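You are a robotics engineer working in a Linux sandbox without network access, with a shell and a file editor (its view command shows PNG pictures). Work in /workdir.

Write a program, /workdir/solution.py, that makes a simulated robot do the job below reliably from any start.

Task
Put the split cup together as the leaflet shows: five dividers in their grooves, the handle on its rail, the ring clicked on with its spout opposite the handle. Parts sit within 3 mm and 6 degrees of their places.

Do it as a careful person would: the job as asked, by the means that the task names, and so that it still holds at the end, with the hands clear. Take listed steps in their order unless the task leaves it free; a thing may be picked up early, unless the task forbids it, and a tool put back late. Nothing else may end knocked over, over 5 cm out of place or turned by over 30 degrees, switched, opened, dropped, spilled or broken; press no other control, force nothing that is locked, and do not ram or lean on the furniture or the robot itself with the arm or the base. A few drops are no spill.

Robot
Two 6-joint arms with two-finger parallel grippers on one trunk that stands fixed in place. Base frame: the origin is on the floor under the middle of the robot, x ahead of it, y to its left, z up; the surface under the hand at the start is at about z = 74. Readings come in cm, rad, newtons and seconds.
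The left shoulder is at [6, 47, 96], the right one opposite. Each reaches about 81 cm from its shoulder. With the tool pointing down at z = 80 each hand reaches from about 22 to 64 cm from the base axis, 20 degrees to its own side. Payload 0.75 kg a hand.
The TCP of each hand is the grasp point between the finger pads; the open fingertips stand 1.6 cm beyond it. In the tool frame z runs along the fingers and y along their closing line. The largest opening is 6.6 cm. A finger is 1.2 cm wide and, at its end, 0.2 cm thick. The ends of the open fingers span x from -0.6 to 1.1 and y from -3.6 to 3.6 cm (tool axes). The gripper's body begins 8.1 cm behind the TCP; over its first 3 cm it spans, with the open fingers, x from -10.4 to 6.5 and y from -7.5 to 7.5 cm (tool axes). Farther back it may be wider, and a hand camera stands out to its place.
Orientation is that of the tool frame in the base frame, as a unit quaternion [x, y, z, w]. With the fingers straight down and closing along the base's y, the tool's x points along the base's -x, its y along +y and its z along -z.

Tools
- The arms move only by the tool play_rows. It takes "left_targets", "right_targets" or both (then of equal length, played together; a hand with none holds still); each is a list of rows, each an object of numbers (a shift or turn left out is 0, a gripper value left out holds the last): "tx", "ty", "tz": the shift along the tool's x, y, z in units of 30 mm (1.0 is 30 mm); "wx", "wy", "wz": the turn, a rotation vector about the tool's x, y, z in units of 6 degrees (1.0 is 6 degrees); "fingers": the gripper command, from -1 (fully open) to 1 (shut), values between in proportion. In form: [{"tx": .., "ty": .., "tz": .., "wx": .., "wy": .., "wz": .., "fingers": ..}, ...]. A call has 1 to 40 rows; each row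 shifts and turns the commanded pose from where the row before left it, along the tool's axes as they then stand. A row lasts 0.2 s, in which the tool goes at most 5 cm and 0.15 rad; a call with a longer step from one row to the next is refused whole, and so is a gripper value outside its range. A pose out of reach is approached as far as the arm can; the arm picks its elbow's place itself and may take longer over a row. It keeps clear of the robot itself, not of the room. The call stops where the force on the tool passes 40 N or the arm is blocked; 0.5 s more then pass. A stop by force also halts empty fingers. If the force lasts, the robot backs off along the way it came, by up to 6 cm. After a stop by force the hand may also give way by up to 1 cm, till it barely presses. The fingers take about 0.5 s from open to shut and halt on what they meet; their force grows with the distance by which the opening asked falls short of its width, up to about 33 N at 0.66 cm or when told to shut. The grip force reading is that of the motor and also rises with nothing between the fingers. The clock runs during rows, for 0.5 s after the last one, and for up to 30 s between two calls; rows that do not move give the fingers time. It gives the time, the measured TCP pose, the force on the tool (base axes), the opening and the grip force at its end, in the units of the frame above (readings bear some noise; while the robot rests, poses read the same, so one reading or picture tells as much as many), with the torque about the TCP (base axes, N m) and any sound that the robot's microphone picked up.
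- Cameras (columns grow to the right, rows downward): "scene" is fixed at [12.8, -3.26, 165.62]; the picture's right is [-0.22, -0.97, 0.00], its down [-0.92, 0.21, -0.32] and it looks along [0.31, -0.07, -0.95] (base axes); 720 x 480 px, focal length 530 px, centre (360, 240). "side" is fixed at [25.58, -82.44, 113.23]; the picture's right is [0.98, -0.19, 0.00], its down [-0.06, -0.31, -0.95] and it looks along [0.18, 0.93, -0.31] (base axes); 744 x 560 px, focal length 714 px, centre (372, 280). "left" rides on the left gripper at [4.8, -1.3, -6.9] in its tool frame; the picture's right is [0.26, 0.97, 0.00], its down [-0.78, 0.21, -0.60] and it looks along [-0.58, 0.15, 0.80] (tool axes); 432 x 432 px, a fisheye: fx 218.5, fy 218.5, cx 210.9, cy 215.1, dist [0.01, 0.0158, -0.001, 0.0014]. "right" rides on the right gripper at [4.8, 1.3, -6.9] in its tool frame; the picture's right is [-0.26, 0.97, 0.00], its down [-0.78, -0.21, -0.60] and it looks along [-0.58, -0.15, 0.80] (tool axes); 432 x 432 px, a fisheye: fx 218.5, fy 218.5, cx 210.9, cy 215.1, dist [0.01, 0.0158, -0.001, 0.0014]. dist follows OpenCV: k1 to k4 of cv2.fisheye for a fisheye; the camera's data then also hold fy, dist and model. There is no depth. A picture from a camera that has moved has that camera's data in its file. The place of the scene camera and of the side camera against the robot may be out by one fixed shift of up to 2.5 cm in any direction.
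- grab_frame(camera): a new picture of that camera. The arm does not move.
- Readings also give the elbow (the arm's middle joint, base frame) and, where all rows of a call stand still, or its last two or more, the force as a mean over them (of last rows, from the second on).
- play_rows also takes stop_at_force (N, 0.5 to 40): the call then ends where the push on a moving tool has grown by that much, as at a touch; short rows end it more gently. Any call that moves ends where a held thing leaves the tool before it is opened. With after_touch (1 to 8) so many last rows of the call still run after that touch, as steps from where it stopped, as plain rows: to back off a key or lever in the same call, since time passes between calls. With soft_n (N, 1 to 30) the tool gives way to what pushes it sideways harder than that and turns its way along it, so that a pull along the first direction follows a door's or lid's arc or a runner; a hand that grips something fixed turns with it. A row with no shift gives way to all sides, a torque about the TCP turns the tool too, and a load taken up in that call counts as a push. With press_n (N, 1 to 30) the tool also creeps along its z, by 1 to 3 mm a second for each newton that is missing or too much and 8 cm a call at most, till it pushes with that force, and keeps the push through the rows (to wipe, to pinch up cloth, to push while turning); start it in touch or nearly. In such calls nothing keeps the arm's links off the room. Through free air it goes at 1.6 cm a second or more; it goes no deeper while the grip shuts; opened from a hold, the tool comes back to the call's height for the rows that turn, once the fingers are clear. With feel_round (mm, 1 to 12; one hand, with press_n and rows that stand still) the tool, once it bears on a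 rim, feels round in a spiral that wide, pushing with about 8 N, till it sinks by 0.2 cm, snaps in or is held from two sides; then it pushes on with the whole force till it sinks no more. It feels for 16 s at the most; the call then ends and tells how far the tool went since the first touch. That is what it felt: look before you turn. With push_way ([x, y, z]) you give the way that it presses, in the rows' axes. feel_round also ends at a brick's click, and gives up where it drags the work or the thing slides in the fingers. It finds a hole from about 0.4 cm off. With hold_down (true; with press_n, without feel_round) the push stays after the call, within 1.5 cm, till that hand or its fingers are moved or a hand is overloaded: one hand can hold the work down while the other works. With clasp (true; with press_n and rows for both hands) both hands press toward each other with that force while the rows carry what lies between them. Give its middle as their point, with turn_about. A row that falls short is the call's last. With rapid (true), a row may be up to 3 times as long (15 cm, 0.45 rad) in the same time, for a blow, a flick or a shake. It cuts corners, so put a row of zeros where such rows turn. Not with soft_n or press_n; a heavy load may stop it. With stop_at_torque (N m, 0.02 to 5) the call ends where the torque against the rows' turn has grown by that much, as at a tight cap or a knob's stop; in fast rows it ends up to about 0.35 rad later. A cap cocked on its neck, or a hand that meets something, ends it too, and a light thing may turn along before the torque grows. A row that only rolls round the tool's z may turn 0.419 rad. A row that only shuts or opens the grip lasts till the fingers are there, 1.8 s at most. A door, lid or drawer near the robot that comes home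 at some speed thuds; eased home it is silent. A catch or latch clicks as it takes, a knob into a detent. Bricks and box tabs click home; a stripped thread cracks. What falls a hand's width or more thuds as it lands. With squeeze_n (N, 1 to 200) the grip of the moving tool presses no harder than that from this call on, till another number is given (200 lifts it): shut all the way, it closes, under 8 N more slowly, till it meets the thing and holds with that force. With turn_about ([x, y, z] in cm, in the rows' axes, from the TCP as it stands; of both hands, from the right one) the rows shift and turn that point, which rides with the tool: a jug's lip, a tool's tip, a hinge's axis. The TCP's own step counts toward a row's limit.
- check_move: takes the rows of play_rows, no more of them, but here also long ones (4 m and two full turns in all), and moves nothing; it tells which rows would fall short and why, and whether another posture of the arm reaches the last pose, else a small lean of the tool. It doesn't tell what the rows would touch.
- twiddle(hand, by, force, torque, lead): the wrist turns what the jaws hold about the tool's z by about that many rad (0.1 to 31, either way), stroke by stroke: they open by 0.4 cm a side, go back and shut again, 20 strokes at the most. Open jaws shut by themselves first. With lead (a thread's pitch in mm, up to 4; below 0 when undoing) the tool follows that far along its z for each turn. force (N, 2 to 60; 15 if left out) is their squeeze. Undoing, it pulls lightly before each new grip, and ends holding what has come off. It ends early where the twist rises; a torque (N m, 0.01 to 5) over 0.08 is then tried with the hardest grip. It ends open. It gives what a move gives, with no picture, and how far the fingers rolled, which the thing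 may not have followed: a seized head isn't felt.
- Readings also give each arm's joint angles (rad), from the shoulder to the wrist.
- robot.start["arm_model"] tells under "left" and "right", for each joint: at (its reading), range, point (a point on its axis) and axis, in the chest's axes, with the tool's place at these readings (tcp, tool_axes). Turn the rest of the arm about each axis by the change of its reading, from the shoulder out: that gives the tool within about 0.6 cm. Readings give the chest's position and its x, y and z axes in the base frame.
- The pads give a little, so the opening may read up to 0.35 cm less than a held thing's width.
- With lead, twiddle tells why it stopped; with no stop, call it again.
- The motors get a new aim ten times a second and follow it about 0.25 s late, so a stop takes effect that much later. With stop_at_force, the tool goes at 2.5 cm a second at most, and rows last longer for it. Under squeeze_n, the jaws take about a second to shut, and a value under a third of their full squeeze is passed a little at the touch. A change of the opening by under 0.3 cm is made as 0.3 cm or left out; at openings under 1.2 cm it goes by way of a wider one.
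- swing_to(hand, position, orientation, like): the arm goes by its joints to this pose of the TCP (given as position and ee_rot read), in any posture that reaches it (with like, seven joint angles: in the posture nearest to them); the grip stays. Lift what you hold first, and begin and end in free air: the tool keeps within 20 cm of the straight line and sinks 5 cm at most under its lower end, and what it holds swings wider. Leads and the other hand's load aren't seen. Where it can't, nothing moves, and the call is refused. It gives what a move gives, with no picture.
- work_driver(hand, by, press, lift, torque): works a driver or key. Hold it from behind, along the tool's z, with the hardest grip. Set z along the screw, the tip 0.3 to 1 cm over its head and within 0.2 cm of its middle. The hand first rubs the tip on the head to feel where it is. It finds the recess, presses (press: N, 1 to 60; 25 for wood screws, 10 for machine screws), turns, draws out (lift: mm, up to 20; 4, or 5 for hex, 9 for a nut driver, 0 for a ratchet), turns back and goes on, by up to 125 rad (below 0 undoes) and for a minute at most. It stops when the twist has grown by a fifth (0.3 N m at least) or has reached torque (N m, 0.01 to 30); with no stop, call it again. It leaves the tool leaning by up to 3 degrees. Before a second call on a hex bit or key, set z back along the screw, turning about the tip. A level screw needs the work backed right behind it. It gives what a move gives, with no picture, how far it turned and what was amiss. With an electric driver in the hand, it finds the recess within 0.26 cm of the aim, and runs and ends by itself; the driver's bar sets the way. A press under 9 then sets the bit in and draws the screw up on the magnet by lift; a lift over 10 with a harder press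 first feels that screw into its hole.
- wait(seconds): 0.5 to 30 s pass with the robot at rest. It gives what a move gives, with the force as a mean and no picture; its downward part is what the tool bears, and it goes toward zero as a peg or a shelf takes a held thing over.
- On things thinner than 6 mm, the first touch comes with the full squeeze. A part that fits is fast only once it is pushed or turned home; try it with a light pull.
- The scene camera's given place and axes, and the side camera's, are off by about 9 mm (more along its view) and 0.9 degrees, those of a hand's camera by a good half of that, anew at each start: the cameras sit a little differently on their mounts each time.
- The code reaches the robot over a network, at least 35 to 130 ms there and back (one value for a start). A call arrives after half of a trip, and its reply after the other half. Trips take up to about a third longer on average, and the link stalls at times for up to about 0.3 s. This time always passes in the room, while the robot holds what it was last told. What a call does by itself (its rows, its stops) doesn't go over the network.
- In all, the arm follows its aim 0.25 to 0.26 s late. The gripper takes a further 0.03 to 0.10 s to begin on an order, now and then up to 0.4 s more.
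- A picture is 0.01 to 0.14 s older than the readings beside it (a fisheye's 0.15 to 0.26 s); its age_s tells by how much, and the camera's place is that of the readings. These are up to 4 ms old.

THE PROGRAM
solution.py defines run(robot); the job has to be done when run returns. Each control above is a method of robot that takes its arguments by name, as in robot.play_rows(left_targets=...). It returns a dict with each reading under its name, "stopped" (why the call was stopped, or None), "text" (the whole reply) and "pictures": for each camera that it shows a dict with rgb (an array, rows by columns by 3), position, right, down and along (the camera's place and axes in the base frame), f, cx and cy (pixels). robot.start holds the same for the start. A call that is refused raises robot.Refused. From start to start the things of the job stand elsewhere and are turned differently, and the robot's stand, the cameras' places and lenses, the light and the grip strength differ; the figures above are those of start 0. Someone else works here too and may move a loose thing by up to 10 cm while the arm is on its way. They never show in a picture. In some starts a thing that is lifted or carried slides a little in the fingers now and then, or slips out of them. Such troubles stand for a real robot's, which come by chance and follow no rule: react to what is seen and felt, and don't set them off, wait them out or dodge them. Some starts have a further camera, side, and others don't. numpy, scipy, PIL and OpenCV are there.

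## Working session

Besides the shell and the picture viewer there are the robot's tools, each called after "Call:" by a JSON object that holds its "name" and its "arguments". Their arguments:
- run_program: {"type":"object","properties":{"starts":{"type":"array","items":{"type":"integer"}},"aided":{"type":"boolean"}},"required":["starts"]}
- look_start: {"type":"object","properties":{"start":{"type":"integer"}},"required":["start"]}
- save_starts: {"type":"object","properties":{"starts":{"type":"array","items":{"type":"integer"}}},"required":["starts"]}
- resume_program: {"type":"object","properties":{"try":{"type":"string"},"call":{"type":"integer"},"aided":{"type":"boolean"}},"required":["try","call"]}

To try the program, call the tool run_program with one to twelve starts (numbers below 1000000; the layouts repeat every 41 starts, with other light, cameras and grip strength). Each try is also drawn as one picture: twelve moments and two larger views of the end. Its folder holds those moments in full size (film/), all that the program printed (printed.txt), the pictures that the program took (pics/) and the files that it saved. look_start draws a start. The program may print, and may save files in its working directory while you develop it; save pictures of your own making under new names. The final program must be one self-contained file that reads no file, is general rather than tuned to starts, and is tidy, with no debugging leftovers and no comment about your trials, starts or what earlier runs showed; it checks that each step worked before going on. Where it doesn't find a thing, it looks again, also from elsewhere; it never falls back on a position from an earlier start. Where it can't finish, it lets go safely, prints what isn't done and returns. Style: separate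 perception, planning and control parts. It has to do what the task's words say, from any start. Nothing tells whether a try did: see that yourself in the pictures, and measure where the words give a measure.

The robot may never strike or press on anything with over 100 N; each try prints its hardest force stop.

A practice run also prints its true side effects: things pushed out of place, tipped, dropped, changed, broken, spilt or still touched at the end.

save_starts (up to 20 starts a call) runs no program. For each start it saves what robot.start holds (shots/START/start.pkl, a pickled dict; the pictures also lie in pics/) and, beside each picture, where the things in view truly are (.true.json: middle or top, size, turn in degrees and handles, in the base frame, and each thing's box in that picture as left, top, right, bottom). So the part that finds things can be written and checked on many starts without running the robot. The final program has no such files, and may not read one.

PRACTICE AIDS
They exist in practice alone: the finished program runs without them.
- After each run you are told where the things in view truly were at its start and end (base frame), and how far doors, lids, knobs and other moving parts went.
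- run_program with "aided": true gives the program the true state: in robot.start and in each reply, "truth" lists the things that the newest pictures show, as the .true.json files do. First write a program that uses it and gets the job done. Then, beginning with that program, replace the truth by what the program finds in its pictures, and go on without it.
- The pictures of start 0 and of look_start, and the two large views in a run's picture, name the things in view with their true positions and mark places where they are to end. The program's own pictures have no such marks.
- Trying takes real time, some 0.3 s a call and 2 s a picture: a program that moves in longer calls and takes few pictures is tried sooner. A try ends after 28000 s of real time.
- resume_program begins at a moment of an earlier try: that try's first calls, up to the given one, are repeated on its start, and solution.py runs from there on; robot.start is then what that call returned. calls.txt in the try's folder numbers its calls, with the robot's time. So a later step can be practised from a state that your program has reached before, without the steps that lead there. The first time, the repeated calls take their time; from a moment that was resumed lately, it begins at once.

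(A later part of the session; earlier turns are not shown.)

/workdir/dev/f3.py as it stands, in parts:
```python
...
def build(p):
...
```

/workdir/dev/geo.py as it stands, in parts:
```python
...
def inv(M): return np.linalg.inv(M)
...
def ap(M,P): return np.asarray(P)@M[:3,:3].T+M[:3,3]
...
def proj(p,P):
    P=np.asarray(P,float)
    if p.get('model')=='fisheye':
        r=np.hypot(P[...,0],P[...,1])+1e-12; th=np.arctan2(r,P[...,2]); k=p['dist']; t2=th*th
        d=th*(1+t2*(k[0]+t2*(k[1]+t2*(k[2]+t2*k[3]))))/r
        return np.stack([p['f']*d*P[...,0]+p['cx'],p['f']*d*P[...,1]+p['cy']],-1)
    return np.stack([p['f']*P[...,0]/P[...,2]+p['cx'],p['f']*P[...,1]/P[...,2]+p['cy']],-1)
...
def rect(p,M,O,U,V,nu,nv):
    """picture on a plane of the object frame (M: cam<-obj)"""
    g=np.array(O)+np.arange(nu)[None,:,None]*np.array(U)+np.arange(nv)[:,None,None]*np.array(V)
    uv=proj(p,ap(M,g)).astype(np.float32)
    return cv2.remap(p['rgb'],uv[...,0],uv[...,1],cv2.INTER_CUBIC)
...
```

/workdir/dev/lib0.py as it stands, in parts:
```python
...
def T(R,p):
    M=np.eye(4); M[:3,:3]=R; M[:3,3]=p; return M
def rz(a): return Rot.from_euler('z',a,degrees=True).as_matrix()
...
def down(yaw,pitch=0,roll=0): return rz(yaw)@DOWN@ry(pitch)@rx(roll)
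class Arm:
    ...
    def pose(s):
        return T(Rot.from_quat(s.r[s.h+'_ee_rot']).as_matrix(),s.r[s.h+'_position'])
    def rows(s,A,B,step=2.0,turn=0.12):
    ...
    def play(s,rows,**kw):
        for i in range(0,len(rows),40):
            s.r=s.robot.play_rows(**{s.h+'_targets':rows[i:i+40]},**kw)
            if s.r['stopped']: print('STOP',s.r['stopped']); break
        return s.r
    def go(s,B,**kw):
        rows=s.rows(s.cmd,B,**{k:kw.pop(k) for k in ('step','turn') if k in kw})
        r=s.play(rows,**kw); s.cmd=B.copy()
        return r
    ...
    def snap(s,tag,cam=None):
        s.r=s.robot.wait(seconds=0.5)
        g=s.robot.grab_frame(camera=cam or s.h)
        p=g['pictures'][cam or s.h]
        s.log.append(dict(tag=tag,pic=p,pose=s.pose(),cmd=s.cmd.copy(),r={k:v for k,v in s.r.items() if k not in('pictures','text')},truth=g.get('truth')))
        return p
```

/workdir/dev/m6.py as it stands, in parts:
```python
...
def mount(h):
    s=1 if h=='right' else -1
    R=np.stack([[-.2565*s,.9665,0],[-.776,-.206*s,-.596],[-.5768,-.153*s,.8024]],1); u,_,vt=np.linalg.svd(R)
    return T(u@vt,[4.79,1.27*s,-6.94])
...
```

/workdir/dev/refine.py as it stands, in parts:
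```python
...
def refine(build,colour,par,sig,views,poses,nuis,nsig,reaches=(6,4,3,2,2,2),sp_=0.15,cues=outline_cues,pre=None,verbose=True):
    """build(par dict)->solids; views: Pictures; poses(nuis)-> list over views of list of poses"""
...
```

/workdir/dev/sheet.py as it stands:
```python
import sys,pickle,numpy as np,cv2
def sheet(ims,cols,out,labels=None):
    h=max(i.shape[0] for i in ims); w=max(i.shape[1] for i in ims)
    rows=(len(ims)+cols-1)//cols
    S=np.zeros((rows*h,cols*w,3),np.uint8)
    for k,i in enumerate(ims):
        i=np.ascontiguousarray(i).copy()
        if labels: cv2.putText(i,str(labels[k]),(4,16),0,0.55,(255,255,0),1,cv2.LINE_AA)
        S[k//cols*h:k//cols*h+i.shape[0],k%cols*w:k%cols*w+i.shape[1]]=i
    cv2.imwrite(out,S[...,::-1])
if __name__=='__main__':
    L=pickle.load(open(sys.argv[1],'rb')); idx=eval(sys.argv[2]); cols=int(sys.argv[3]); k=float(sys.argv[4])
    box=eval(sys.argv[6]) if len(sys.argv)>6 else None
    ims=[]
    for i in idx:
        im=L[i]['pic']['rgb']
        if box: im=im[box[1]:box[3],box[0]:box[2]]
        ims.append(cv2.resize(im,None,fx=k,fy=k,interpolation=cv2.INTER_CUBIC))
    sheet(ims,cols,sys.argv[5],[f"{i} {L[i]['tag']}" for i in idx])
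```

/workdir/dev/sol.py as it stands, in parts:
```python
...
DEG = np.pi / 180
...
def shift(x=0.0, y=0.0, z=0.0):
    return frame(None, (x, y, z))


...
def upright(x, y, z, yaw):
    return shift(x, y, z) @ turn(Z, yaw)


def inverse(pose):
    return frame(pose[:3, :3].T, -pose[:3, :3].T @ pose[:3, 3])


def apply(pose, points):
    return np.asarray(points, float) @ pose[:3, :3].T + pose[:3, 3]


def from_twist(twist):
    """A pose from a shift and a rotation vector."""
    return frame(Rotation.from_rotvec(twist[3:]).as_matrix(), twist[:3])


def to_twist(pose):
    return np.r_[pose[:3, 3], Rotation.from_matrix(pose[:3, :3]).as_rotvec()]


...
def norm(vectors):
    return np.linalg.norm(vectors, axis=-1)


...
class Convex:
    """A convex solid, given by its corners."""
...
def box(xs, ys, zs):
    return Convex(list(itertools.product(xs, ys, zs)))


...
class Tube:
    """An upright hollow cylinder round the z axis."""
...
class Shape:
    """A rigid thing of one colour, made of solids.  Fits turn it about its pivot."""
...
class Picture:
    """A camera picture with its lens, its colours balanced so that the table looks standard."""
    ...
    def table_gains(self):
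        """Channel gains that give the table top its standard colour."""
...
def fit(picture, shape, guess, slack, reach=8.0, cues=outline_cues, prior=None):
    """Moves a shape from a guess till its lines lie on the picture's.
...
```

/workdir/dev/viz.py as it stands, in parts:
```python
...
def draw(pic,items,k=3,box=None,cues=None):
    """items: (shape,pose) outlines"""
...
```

```bash
cd /workdir/dev; cat > r1.py <<'E'
from refine import *; from m6 import mount; import pickle,viz,sheet,geo
L=pickle.load(open('../runs/004_start0/log.pkl','rb'))
par,n=pickle.load(open('f3.pkl','rb')); M=shift(-.36)@mount('right')@from_twist(n[:6])
import f3
par.update({k:par[k]-.36 for k in ('xa','xb','xc','xd','bx')}); print({k:round(float(v),2) for k,v in par.items()})
hand=Shape('black',[Convex(apply(shift(0,3.3),s.corners)*[1,k,1]) for s in f3.build(par) for k in (1,-1)])
def pic(i):
    p=Picture(L[i]['pic'],L[i]['pose']@M); p=Picture(L[i]['pic'],p.pose,p.table_gains()); p.blockers=[(hand,inverse(M))]; return p
def grid(im,k,n):
    for j in range(2*n+1):
        c=(255,0,0) if j==n else (0,0,0); cv2.line(im,(k*j,0),(k*j,9999),c); cv2.line(im,(0,k*j),(9999,k*j),c)
    return im
if __name__=='__main__':
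  ring=Shape('teal',[Tube(4.5,5.45,0,1.3),box((-.5,.5),(-5.1,5.1),(1.0,1.35)),box((-.5,.5),(-1.5,1.5),(1.3,2.7)),Convex([(x,y*s,z) for x,y in ((-7.3,1),(-4.6,2.5)) for s in (1,-1) for z in (1,1.5)])])
  W=upright(42.1,-28.7,74,179*DEG)@shift(.95); ims=[];PS=[]
  for i in range(32,46):
    p=pic(i); f=fit(p,ring,inverse(p.pose)@W,[1,1,1,.03,.03,.1],reach=30); print(i,f.support,f.count,to_twist(inverse(W)@p.pose@f.pose).round(2)); PS.append(f.pose)
    if i in(33,35,37,39,43,45): ims.append(grid(geo.rect(L[i]['pic'],f.pose,[-8,8,1.3],[1/36,0,0],[0,-1/36,0],576,576),36,8))
  pickle.dump(PS,open('r1.pkl','wb'))
  sheet.sheet(ims,3,'../view/a.png')
E
python3 r1.py
```

```text
{'y0': -0.0, 'sl': 0.1, 'zt': 1.59, 't': 0.13, 'so': 0.32, 'xa': 0.92, 'xb': -0.08, 'xc': -2.71, 'xd': 2.37, 'bx': 1.97, 'bz': -5.05, 'br': 0.87, 'bw': 1.8}
32 0.48606811145510836 157 [ 0.04 -0.15  0.19 -0.02  0.01 -0.05]
33 0.41254125412541254 125 [ 0.03 -0.12 -0.24  0.    0.   -0.07]
34 0.5692307692307692 185 [ 0.07 -0.06  0.67 -0.    0.03 -0.06]
35 0.47315436241610737 141 [ 0.14 -0.31  0.66 -0.    0.03 -0.07]
36 0.6227390180878553 241 [-0.04  0.07  1.05  0.01  0.01 -0.06]
37 0.41216216216216217 122 [-0.13 -0.18  0.88 -0.    0.02 -0.08]
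38 0.6253687315634219 212 [-0.24  0.14 -0.25  0.01  0.02 -0.07]
39 0.5365079365079365 169 [-0.05 -0.07 -0.23  0.01  0.02 -0.08]
40 0.5644171779141104 184 [ 0.05 -0.07  0.68 -0.01  0.03 -0.07]
41 0.41471571906354515 124 [ 0.15 -0.32  0.67  0.    0.03 -0.07]
42 0.5474683544303798 173 [ 0.04  0.    0.8   0.    0.01 -0.08]
43 0.47058823529411764 144 [-0.04 -0.24 -0.12 -0.01 -0.01 -0.07]
44 0.5603715170278638 181 [-0.22 -0.13 -0.03 -0.02  0.01 -0.06]
45 0.5231788079470199 158 [-0.11 -0.2  -0.18 -0.01 -0.   -0.07]
```

View /workdir/view/a.png

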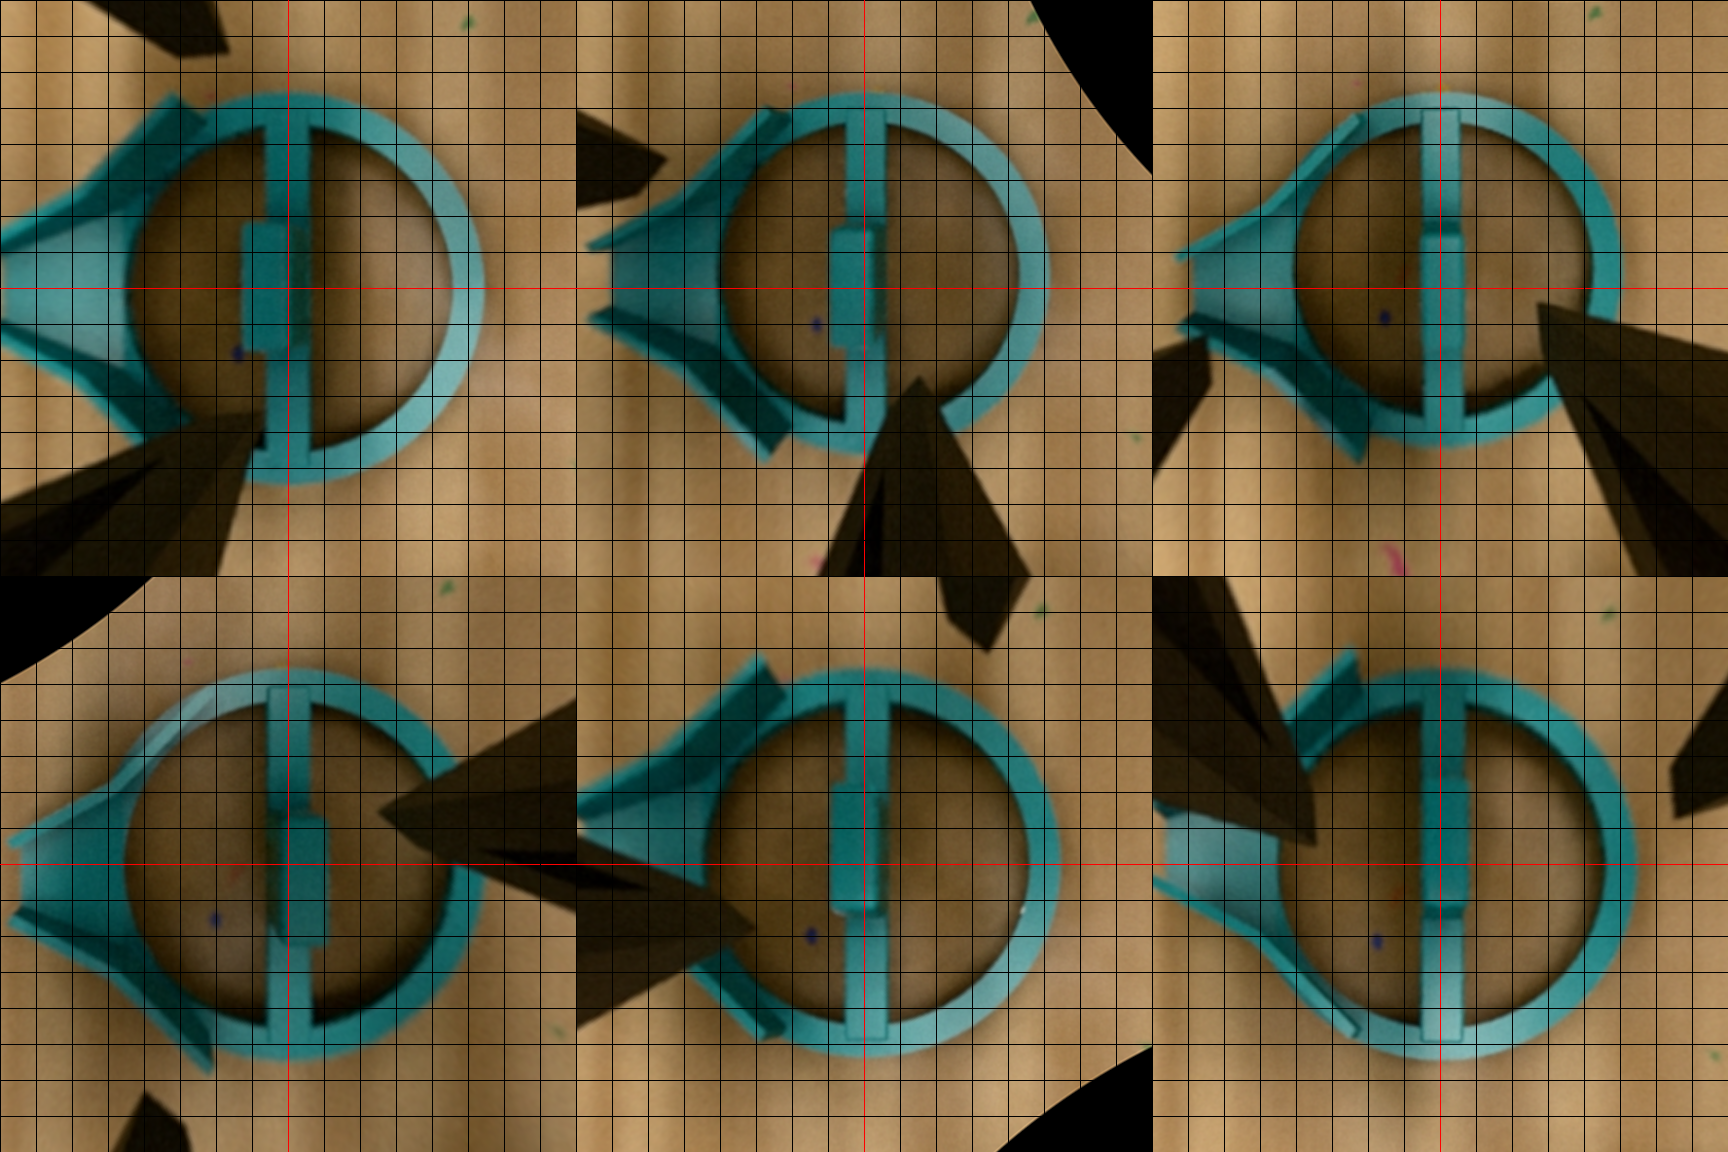

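```bash
cd /workdir; cat > solution.py <<'E'
import sys; sys.path.insert(0,'/workdir/dev')
from lib0 import *; from kin0 import *; from m6 import mount
LO=np.array([-3.0,-1.8,.1,-3.0,-1.8,-3.0]); HI=np.array([3.0,1.2,3.1,3.0,2.15,3.0])
def jgo(a,B):
    qa=ik(a.h,a.cmd); qb=ik(a.h,B); n=int(max(1,np.ceil(abs(qb-qa).max()/.1))); rows=[]; P=a.cmd
    for i in range(1,n+1):
        Q=fk(a.h,qa+(qb-qa)*i/n); rows+=a.rows(P,Q,step=4,turn=.14); P=Q
    a.play(rows); a.cmd=P
def run(robot):
    tr={t['name']:t for t in robot.start['truth']}
    R=Arm(robot,'right'); Lf=Arm(robot,'left')
    jgo(Lf,T(down(60),[30,38,100]))
    obs=[(np.array(t['centre'][:2]),max(t['size'][:2])/2 if 'rack' not in t['name'] else 3,t['foot_top_z'][1]) for t in robot.start['truth'] if 'leaflet' not in t['name']]
    def views(a,tag,c,dists,yaws,pitch,h):
        for yaw in yaws:
          for d in dists:
            Rm=down(yaw,pitch); cam=np.array(c)+rz(yaw)@[-d,0,0]; cam[2]=h
            B=T(Rm,cam-Rm@mount(a.h)[:3,3]); q=ik(a.h,B)
            if not (np.isfinite(q).all() and (q>LO).all() and (q<HI).all()): continue
            tips=[(B@[0,y,z,1])[:3] for y in (-4,0,4) for z in (1.6,-2)]
            if any(np.linalg.norm(p[:2]-o)<r+3 and p[2]<z+2 for p in tips for o,r,z in obs) or B[0,3]>56: continue
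            up=T(np.eye(3),[0,0,1]); A=a.cmd.copy(); A[2,3]=max(A[2,3],90); a.go(A); A=B.copy(); A[2,3]=max(A[2,3],90)
            if not np.isfinite(ik(a.h,A)).all(): continue
            jgo(a,A); a.go(B); a.snap(f'{tag} {yaw}')
    views(R,'ring',tr['spout ring']['centre'],[13],range(-180,180,30),-20,85)
    views(R,'handle',tr['cup handle']['centre'],[10],range(-180,180,30),-20,86.5)
    c=tr['split cup']; rail=np.array(c['centre'])+rz(c['yaw'])@[5,0,0]
    views(R,'rail',rail,[9,12],range(-180,180,30),-20,88)
    A=R.cmd.copy(); A[2,3]=95; R.go(A); jgo(R,T(down(-60),[30,-38,100]))
    views(Lf,'rack',tr['divider rack']['centre'],[15],range(-180,180,30),-20,90)
    A=Lf.cmd.copy(); A[2,3]=95; Lf.go(A)
    pickle.dump(R.log+Lf.log,open('log.pkl','wb')); print([(i,l['tag']) for i,l in enumerate(R.log+Lf.log)])
E
```

```text
(no output)
```

Call:
{"name": "run_program", "arguments": {"starts": [0], "aided": true}}

```text
start 0: the program ran to its end; ended at 8 s after 4 calls; force stops 0; side effects: none; picture: runs/007_start0/film.png
truly, at the start (base frame, cm): split cup middle [35.2, -11.7, 78.2], turned -19.0 degrees; blue divider middle [38.4, 7.7, 78.5], turned -112.0 degrees; yellow divider middle [46.3, 4.4, 78.5], turned -112.0 degrees; yellow divider middle [30.8, 10.8, 78.5], turned -112.0 degrees; red divider middle [34.5, 9.3, 78.5], turned -112.0 degrees; red divider middle [42.3, 6.1, 78.5], turned -112.0 degrees; cup handle middle [47.2, -7.8, 76.9], turned 14.0 degrees; spout ring middle [42.1, -28.7, 75.3], turned 179.0 degrees; divider rack middle [38.5, 7.7, 75.1], turned -112.0 degrees; split cup leaflet middle [70.7, -7.2, 87.3], turned -70.0 degrees
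truly, at the end (base frame, cm): split cup middle [35.2, -11.7, 78.2], turned -19.0 degrees; blue divider middle [38.4, 7.7, 78.5], turned -112.0 degrees; yellow divider middle [46.3, 4.4, 78.5], turned -112.0 degrees; yellow divider middle [30.8, 10.8, 78.5], turned -112.0 degrees; red divider middle [34.5, 9.3, 78.5], turned -112.0 degrees; red divider middle [42.3, 6.1, 78.5], turned -112.0 degrees; cup handle middle [47.2, -7.8, 76.9], turned 14.0 degrees; spout ring middle [42.1, -28.7, 75.3], turned 179.0 degrees; red painting middle [32.6, 55.0, 74.8], turned -96.0 degrees; purple painting middle [45.6, 55.0, 74.8], turned -82.0 degrees; divider rack middle [38.5, 7.7, 75.1], turned -112.0 degrees
/workdir/dev/kin0.py:13: RuntimeWarning: invalid value encountered in arccos
  b=np.arccos((d*d-l1*l1-900)/(60*l1)); q2=np.arctan2(np.hypot(w[0],w[1]),w[2])-np.arctan2(30*np.sin(b),l1+30*np.cos(b))-o; q3=b+o
[]
```

```bash
cd /workdir/dev; cat > t.py <<'E'
from lib0 import *; from kin0 import *; from m6 import mount
np.set_printoptions(precision=2,suppress=True)
c=[47.2,-7.8,76.9]
for yaw in range(-180,180,30):
    Rm=down(yaw,-20); cam=np.array(c)+rz(yaw)@[-10,0,0]; cam[2]=86.5
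    B=T(Rm,cam-Rm@mount('right')[:3,3]); print(yaw,B[:3,3],B[:3,2],ik('right',B))
E
python3 t.py 2>/dev/null; cat ../runs/007_start0/calls.txt
```

```text
-180 [50.33 -6.53 81.62] [-0.34 -0.   -0.94] [0.67  nan  nan  nan  nan  nan]
-150 [49.27 -5.14 81.62] [-0.3  -0.17 -0.94] [0.74  nan  nan  nan  nan  nan]
-120 [47.66 -4.46 81.62] [-0.17 -0.3  -0.94] [0.82  nan  nan  nan  nan  nan]
-90 [45.93 -4.67 81.62] [ 0.   -0.34 -0.94] [0.89  nan  nan  nan  nan  nan]
-60 [44.54 -5.73 81.62] [ 0.17 -0.3  -0.94] [ 0.93  1.07  0.66 -0.32  1.56  2.01]
-30 [43.86 -7.34 81.62] [ 0.3  -0.17 -0.94] [ 0.93  0.82  1.15 -0.38  1.16  1.61]
0 [44.07 -9.07 81.62] [ 0.34  0.   -0.94] [ 0.88  0.67  1.44 -0.36  0.84  1.1 ]
30 [ 45.13 -10.46  81.62] [ 0.3   0.17 -0.94] [ 0.78  0.61  1.56 -0.15  0.64  0.36]
60 [ 46.74 -11.14  81.62] [ 0.17  0.3  -0.94] [ 0.68  0.63  1.51  0.2   0.68 -0.51]
90 [ 48.47 -10.93  81.62] [ 0.    0.34 -0.94] [ 0.6   0.75  1.29  0.36  0.93 -1.16]
120 [49.86 -9.87 81.62] [-0.17  0.3  -0.94] [ 0.58  0.95  0.91  0.36  1.29 -1.61]
150 [50.54 -8.26 81.62] [-0.3   0.17 -0.94] [0.61  nan  nan  nan  nan  nan]
1 2.6 s play_rows
2 3.5 s play_rows
3 6.9 s play_rows
4 8.1 s play_rows
```

```bash
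cd /workdir; sed -i 's/<r+3 and p\[2\]<z+2/<r+1.8 and p[2]<z+1/; s/\[13\],range/[15],range/; s/\[10\],range/[13],range/; s/\[9,12\],range(-180,180,30),-20,88/[11],range(-180,180,20),-20,90.5/; s/\[15\],range(-180,180,30),-20,90)/[17],range(-180,180,30),-20,91)/' solution.py; grep views solution.py
```

```text
    def views(a,tag,c,dists,yaws,pitch,h):
    views(R,'ring',tr['spout ring']['centre'],[15],range(-180,180,30),-20,85)
    views(R,'handle',tr['cup handle']['centre'],[13],range(-180,180,30),-20,86.5)
    views(R,'rail',rail,[11],range(-180,180,20),-20,90.5)
    views(Lf,'rack',tr['divider rack']['centre'],[17],range(-180,180,30),-20,91)
```

Call:
{"name": "run_program", "arguments": {"starts": [0], "aided": true}}

```text
start 0: the program ran to its end; ended at 248 s after 196 calls; force stops 0; side effects: none; picture: runs/008_start0/film.png
truly, at the start (base frame, cm): split cup middle [35.2, -11.7, 78.2], turned -19.0 degrees; blue divider middle [38.4, 7.7, 78.5], turned -112.0 degrees; yellow divider middle [46.3, 4.4, 78.5], turned -112.0 degrees; yellow divider middle [30.8, 10.8, 78.5], turned -112.0 degrees; red divider middle [34.5, 9.3, 78.5], turned -112.0 degrees; red divider middle [42.3, 6.1, 78.5], turned -112.0 degrees; cup handle middle [47.2, -7.8, 76.9], turned 14.0 degrees; spout ring middle [42.1, -28.7, 75.3], turned 179.0 degrees; divider rack middle [38.5, 7.7, 75.1], turned -112.0 degrees; split cup leaflet middle [70.7, -7.2, 87.3], turned -70.0 degrees
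truly, at the end (base frame, cm): split cup middle [35.2, -11.7, 78.2], turned -19.0 degrees; blue divider middle [38.4, 7.7, 78.5], turned -112.0 degrees; yellow divider middle [46.3, 4.4, 78.5], turned -112.0 degrees; yellow divider middle [30.8, 10.8, 78.5], turned -112.0 degrees; red divider middle [34.5, 9.3, 78.5], turned -112.0 degrees; red divider middle [42.3, 6.1, 78.5], turned -112.0 degrees; cup handle middle [47.2, -7.8, 76.9], turned 14.0 degrees; spout ring middle [42.1, -28.7, 75.3], turned 179.0 degrees; divider rack middle [38.5, 7.7, 75.1], turned -112.0 degrees; split cup leaflet middle [70.7, -7.2, 87.3], turned -70.0 degrees
/workdir/dev/kin0.py:13: RuntimeWarning: invalid value encountered in arccos
  b=np.arccos((d*d-l1*l1-900)/(60*l1)); q2=np.arctan2(np.hypot(w[0],w[1]),w[2])-np.arctan2(30*np.sin(b),l1+30*np.cos(b))-o; q3=b+o
[(0, 'ring -180'), (1, 'ring -120'), (2, 'ring -90'), (3, 'ring -60'), (4, 'ring -30'), (5, 'ring 0'), (6, 'ring 30'), (7, 'ring 60'), (8, 'ring 90'), (9, 'ring 120'), (10, 'ring 150'), (11, 'handle 90'), (12, 'handle 120'), (13, 'rail -180'), (14, 'rail -160'), (15, 'rail -120'), (16, 'rail -100'), (17, 'rail -80'), (18, 'rail -60'), (19, 'rail -40'), (20, 'rail -20'), (21, 'rail 0'), (22, 'rail 20'), (23, 'rail 40'), (24, 'rail 60'), (25, 'rail 80'), (26, 'rail 100'), (27, 'rail 120'), (28, 'rail 140'), (29, 'rail 160'), (30, 'rack -150'), (31, 'rack -120'), (32, 'rack -90'), (33, 'rack -60'), (34, 'rack -30'), (35, 'rack 0'), (36, 'rack 30'), (37, 'rack 60')]
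```

```bash
cd /workdir/dev; cat > c1.py <<'E'
from geo import *; from m6 import mount
import sys
L=pickle.load(open('../runs/008_start0/log.pkl','rb'))
def crops(idx,c,w,h,k,hand='right'):
    ims=[]
    for i in idx:
        l=L[i]; p=l['pic']; M=inv(l['pose']@mount(hand))
        u=proj(p,ap(M,c)); x=int(np.clip(u[0],w,432-w)); y=int(np.clip(u[1],h,432-h))
        ims.append(cv2.resize(p['rgb'][y-h:y+h,x-w:x+w],None,fx=k,fy=k,interpolation=cv2.INTER_CUBIC))
    return ims
if __name__=='__main__':
    idx=[0,2,3,5,6,7,8,9,10]; sheet(crops(idx,[42.1,-28.7,75],95,70,3)+crops([11,12,23],[47.2,-7.8,77],63,46,4.5),3,'../view/a.png',idx+[11,12,23])
    idx=[13,14,15,16,17,24,25,26,27,28,29,21]; sheet(crops(idx,[39,-13,79],90,90,2.3),4,'../view/b.png',idx)
E
python3 c1.py
```

```text
(no output)
```

View /workdir/view/a.png

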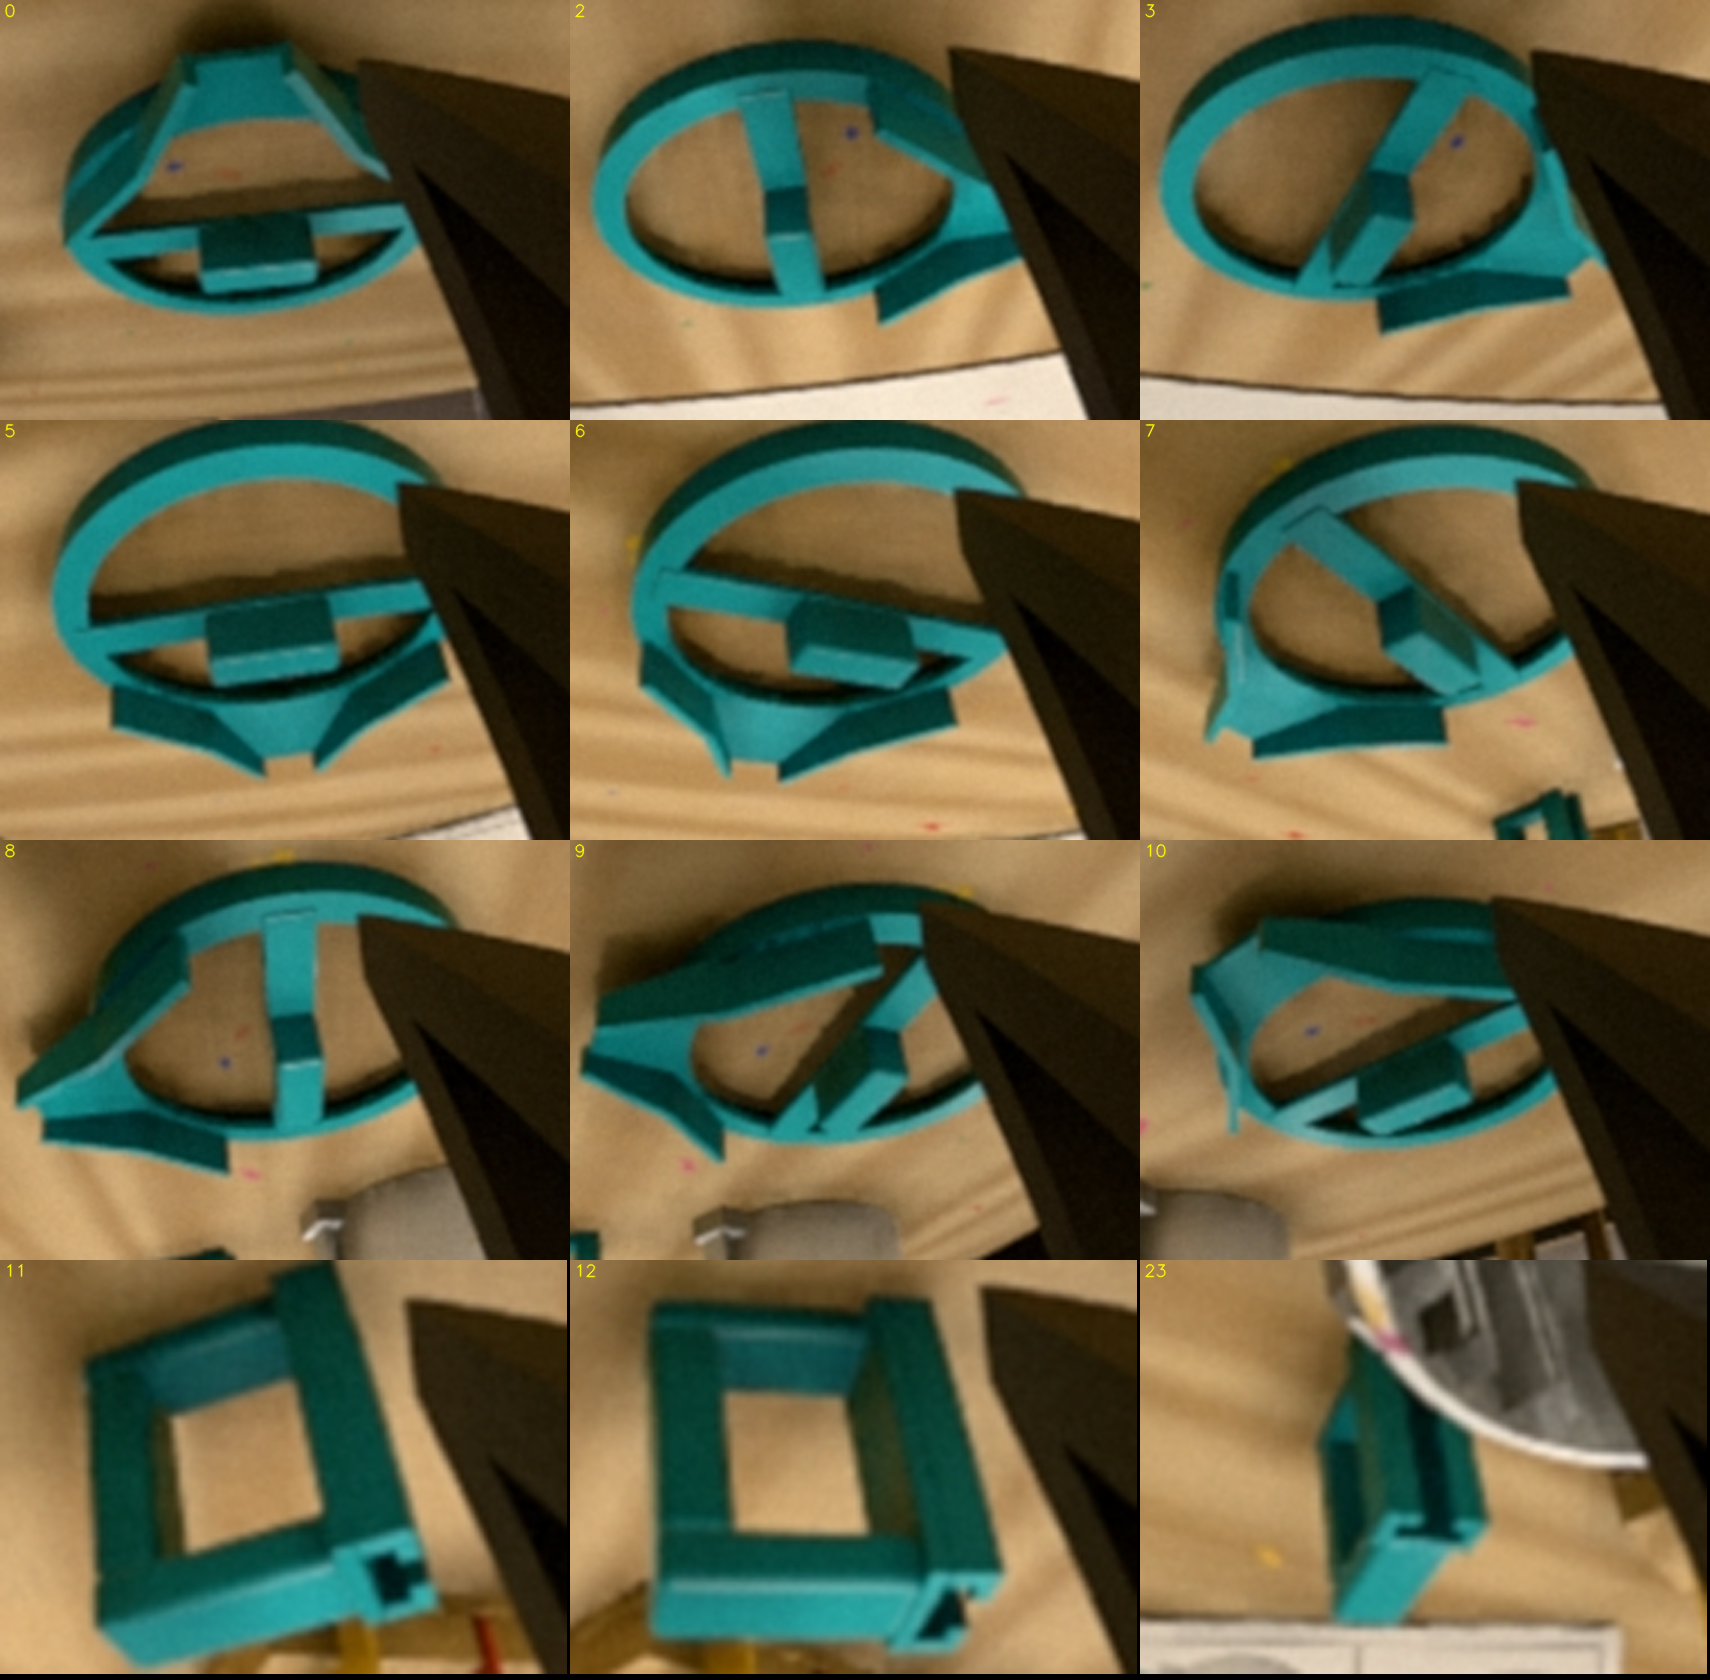

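View /workdir/view/b.png

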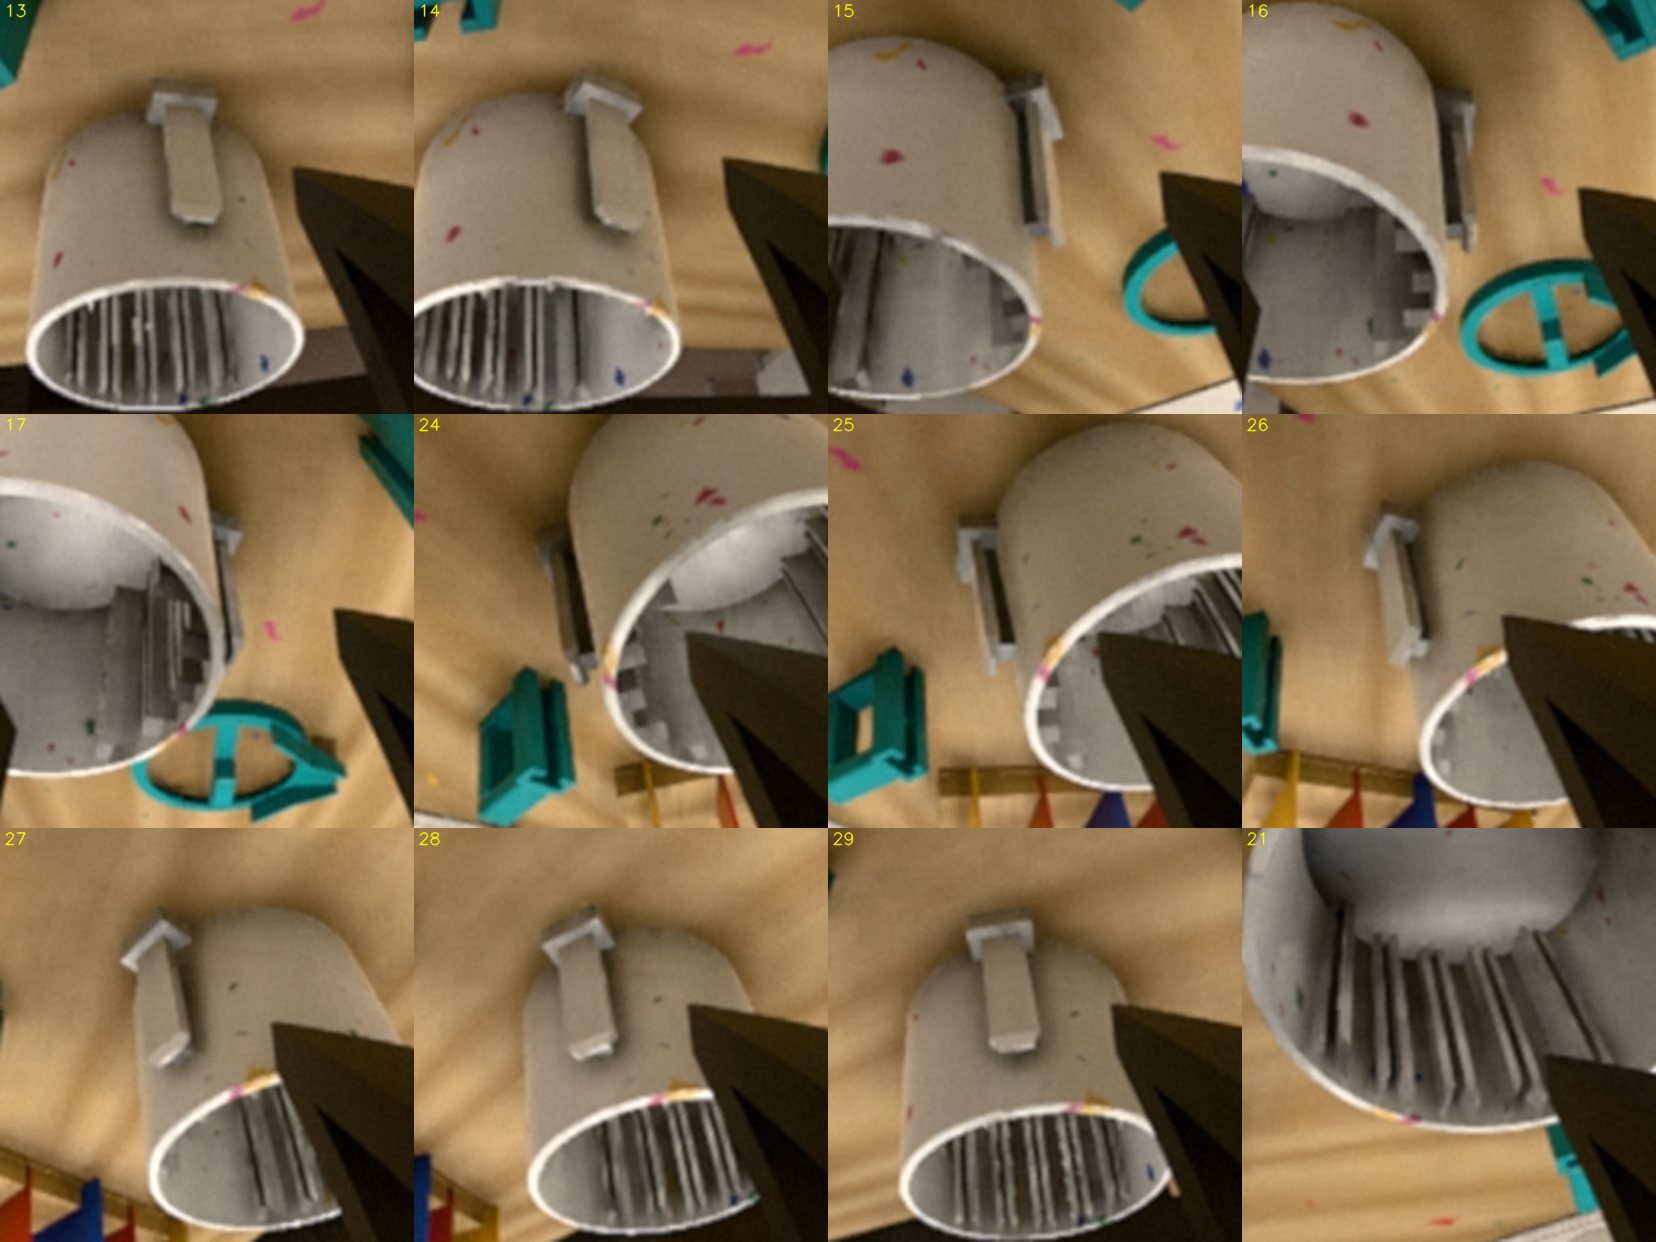

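```bash
cd /workdir/dev; cat > r2.py <<'E'
from r1 import *
import r1
L8=pickle.load(open('../runs/008_start0/log.pkl','rb')); r1.L=L=L+L8; O=50
def slab(pts,t):
    return Convex([(x+dx,y+dy,z) for x,y,z in pts for dx,dy in ((0,0),t)])
def ringb(p):
    S=[Tube(p['rs'],5.45,p['z0'],p['h']-.05),Tube(p['ri'],5.45,p['h']-p['ft'],p['h']),box((-p['bw'],p['bw']),(-5,5),(p['h']-p['ft'],p['h']+.02)),box((-p['kw'],p['kw']),(-p['kl'],p['kl']),(p['h'],p['kh']))]
    S.append(Convex([(x,y*s,z-dz) for x,y,z in ((p['fx'],p['fy'],p['fz']),(-4.4,2.6,p['h'])) for s in (1,-1) for dz in (0,.2)]))
    for s in (1,-1):
        A=(p['ax'],p['ay'],p['h'],p['az']); B=(p['mx'],p['my'],p['h'],p['mz']); C=(p['cx'],p['cy'],p['c0'],p['cz'])
        for P,Q in ((A,B),(B,C)):
            S.append(Convex([(x+d*p['t']*.6,s*(y-d*p['t']*.8),z) for x,y,z0,z1 in (P,Q) for z in (z0,z1) for d in (0,1)]))
    return S
rp=dict(rs=5.15,z0=0,h=1.1,ft=.2,ri=4.55,bw=.6,kw=.6,kl=1.6,kh=2.7,fx=-7.2,fy=1,fz=1.9,ax=-2.4,ay=4.75,az=2.4,mx=-5.1,my=2.3,mz=2.4,cx=-7.3,cy=1.15,c0=1.7,cz=2.5,t=.25)
rs={k:.3 for k in rp}; rs.update(z0=0,rs=0.05,ft=.05,kh=.03)
def hb(p):
    S=[box((p['xb'],p['xl']),(-p['w'],p['w']),(0,p['H']))]
    for s in (1,-1): S+=[box((-2.5,p['xb']),(s*p['ci'],s*p['w']),(0,p['H'])),box((-2.5,p['xp']),(s*p['sl'],s*p['ci']),(0,p['H']))]
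    ys=(-p['lw'],p['lw'])
    return S+[box((p['xl'],p['xe']),ys,(0,p['b'])),box((p['xl'],p['xe']),ys,(p['tb'],p['Hl'])),box((p['xo'],p['xe']),ys,(p['b'],p['tb']))]
hp=dict(xb=-1.6,xl=-1.25,w=1.2,H=5.8,ci=.85,xp=-2.15,sl=.5,lw=.8,xe=2.5,b=1.2,tb=4.6,Hl=5.8,xo=1.3)
hs={k:.2 for k in hp}; hs.update(H=.01,w=.03,xe=.02)
def go(build,par,sig,W,idx,name,w,k):
    V=[pic(i) for i in idx]; sh=Shape('teal',build(par)); PS=[]
    for p in V:
        f=fit(p,sh,inverse(p.pose)@W,[.7,.7,.3,.03,.03,.1],reach=24); PS.append(f.pose); print(round(f.support,2),end=' ')
    poses=lambda n:[[P@from_twist(n[6*i:6*i+6])] for i,P in enumerate(PS)]
    par,n,sh=refine(build,'teal',par,sig,V,poses,np.zeros(6*len(V)),np.tile([.5,.5,.5,.05,.05,.05],len(V)),reaches=(8,6,4,3,2,2),sp_=.2)
    PS=[q[0] for q in poses(n)]; pickle.dump((par,idx,PS),open(name+'.pkl','wb'))
    print(np.array([to_twist(inverse(W)@p.pose@P) for p,P in zip(V,PS)]).round(2).T)
    sheet.sheet([viz.draw(p,[(sh,P)],k=k,box=w) for p,P in list(zip(V,PS))[::2]][:12],4,f'../view/{name}.png')
if __name__=='__main__':
    np.set_printoptions(linewidth=200,suppress=True)
    go(ringb,rp,rs,upright(42.1,-28.7,74,175*DEG)@shift(.95),list(range(32,46))+list(range(O,O+11)),'ring',105,2)
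    go(hb,hp,hs,upright(47.2,-7.8,74,11*DEG),list(range(22,32))+[O+11,O+12,O+11,O+12,O+24,O+25],'handle',70,3)
E
time python3 r2.py
```

```text
{'y0': -0.0, 'sl': 0.1, 'zt': 1.59, 't': 0.13, 'so': 0.32, 'xa': 0.92, 'xb': -0.08, 'xc': -2.71, 'xd': 2.37, 'bx': 1.97, 'bz': -5.05, 'br': 0.87, 'bw': 1.8}
0.93 0.9 0.9 0.8 0.95 0.8 0.89 0.75 0.92 0.83 0.9 0.82 0.95 0.78 0.67 0.71 0.85 0.81 0.76 0.71 0.78 0.8 0.76 0.66 0.67 8 10727 med 0.207 <1 0.948
6 11038 med 0.205 <1 0.954
4 11060 med 0.191 <1 0.96
3 11231 med 0.183 <1 0.966
2 12396 med 0.169 <1 0.976
2 13888 med 0.17 <1 0.976
rs=5.301±0.015, h=1.053±0.009, ft=0.029±0.006, ri=4.565±0.002, bw=0.590±0.002, kw=0.538±0.006, kl=1.526±0.008, kh=2.663±0.016, fx=-7.183±0.013, fy=1.191±0.234, fz=1.834±0.020, ax=-2.392±0.008, ay=4.831±0.007, az=2.416±0.016, mx=-4.774±0.030, my=2.435±0.022, mz=2.420±0.015, cx=-7.351±0.012, cy=1.049±0.007, c0=1.585±0.033, cz=2.406±0.019, t=0.336±0.012
[[ 0.02  0.04 -0.03  0.01 -0.14 -0.04 -0.24 -0.04 -0.05  0.03 -0.08 -0.   -0.15 -0.06 -0.02  0.21  0.33  0.27  0.2   0.09 -0.09 -0.17 -0.2  -0.23 -0.18]
 [ 0.04 -0.05  0.16 -0.04  0.17 -0.01  0.18 -0.02  0.15 -0.04 -0.06 -0.1  -0.04 -0.13 -0.35 -0.33 -0.16 -0.19 -0.13 -0.09  0.07  0.17  0.03 -0.16 -0.32]
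 [ 0.03  0.02  0.03  0.04  0.04  0.04  0.04  0.05  0.05  0.04  0.06  0.02  0.1   0.05 -0.26 -0.1  -0.12 -0.03  0.02 -0.02 -0.03 -0.17 -0.24 -0.24 -0.31]
 [ 0.01  0.    0.02  0.01  0.02  0.02  0.02  0.02  0.02  0.01  0.   -0.   -0.01 -0.    0.04  0.01 -0.   -0.03 -0.04 -0.03 -0.01  0.01  0.03  0.05  0.05]
 [-0.01 -0.   -0.   -0.    0.01  0.01  0.02  0.02 -0.   -0.   -0.    0.    0.01  0.02  0.02  0.05  0.04  0.03  0.01 -0.01 -0.02 -0.03 -0.04 -0.02  0.  ]
 [-0.   -0.   -0.    0.   -0.   -0.   -0.   -0.   -0.   -0.   -0.01 -0.   -0.   -0.    0.01  0.01 -0.    0.01  0.01  0.01  0.01  0.01  0.01 -0.01  0.  ]]
0.64 0.6 0.84 0.72 0.97 0.63 0.84 0.72 0.96 0.84 0.8 0.78 0.8 0.78 0.96 0.9 8 2843 med 0.298 <1 0.868
6 2992 med 0.3 <1 0.884
4 2945 med 0.259 <1 0.897
3 2898 med 0.242 <1 0.912
2 2826 med 0.208 <1 0.929
2 2744 med 0.209 <1 0.929
xb=-1.646±0.015, xl=-1.322±0.010, w=1.198±0.007, H=5.806±0.010, ci=0.800±0.034, xp=-2.161±0.032, sl=0.460±0.009, lw=0.854±0.006, xe=2.460±0.016, b=0.579±0.025, tb=4.874±0.029, Hl=5.757±0.020, xo=1.395±0.025
[[ 0.12  0.05  0.28 -0.13  0.13 -0.13  0.24  0.56  0.16  0.21  0.21  0.14  0.21  0.14  0.57  0.5 ]
 [ 0.12  0.33  0.1   0.4   0.12  0.43  0.03  0.29  0.08  0.05  0.32  0.34  0.32  0.34 -0.15 -0.11]
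 [-0.21 -0.15 -0.52 -0.13 -0.41 -0.05 -0.52 -0.23 -0.29 -0.14 -0.4  -0.47 -0.4  -0.47 -0.48 -0.79]
 [-0.   -0.01 -0.02  0.   -0.02  0.05  0.01  0.   -0.   -0.02 -0.02 -0.04 -0.02 -0.04  0.02 -0.01]
 [ 0.   -0.01 -0.02  0.01 -0.01 -0.01 -0.   -0.05 -0.01  0.02  0.02  0.02  0.02  0.02  0.01  0.02]
 [-0.03 -0.03 -0.03 -0.03 -0.03 -0.02 -0.03 -0.02 -0.02 -0.03 -0.02 -0.   -0.02 -0.    0.   -0.01]]
real	0m22.485s
user	0m25.657s
sys	0m0.759s
```

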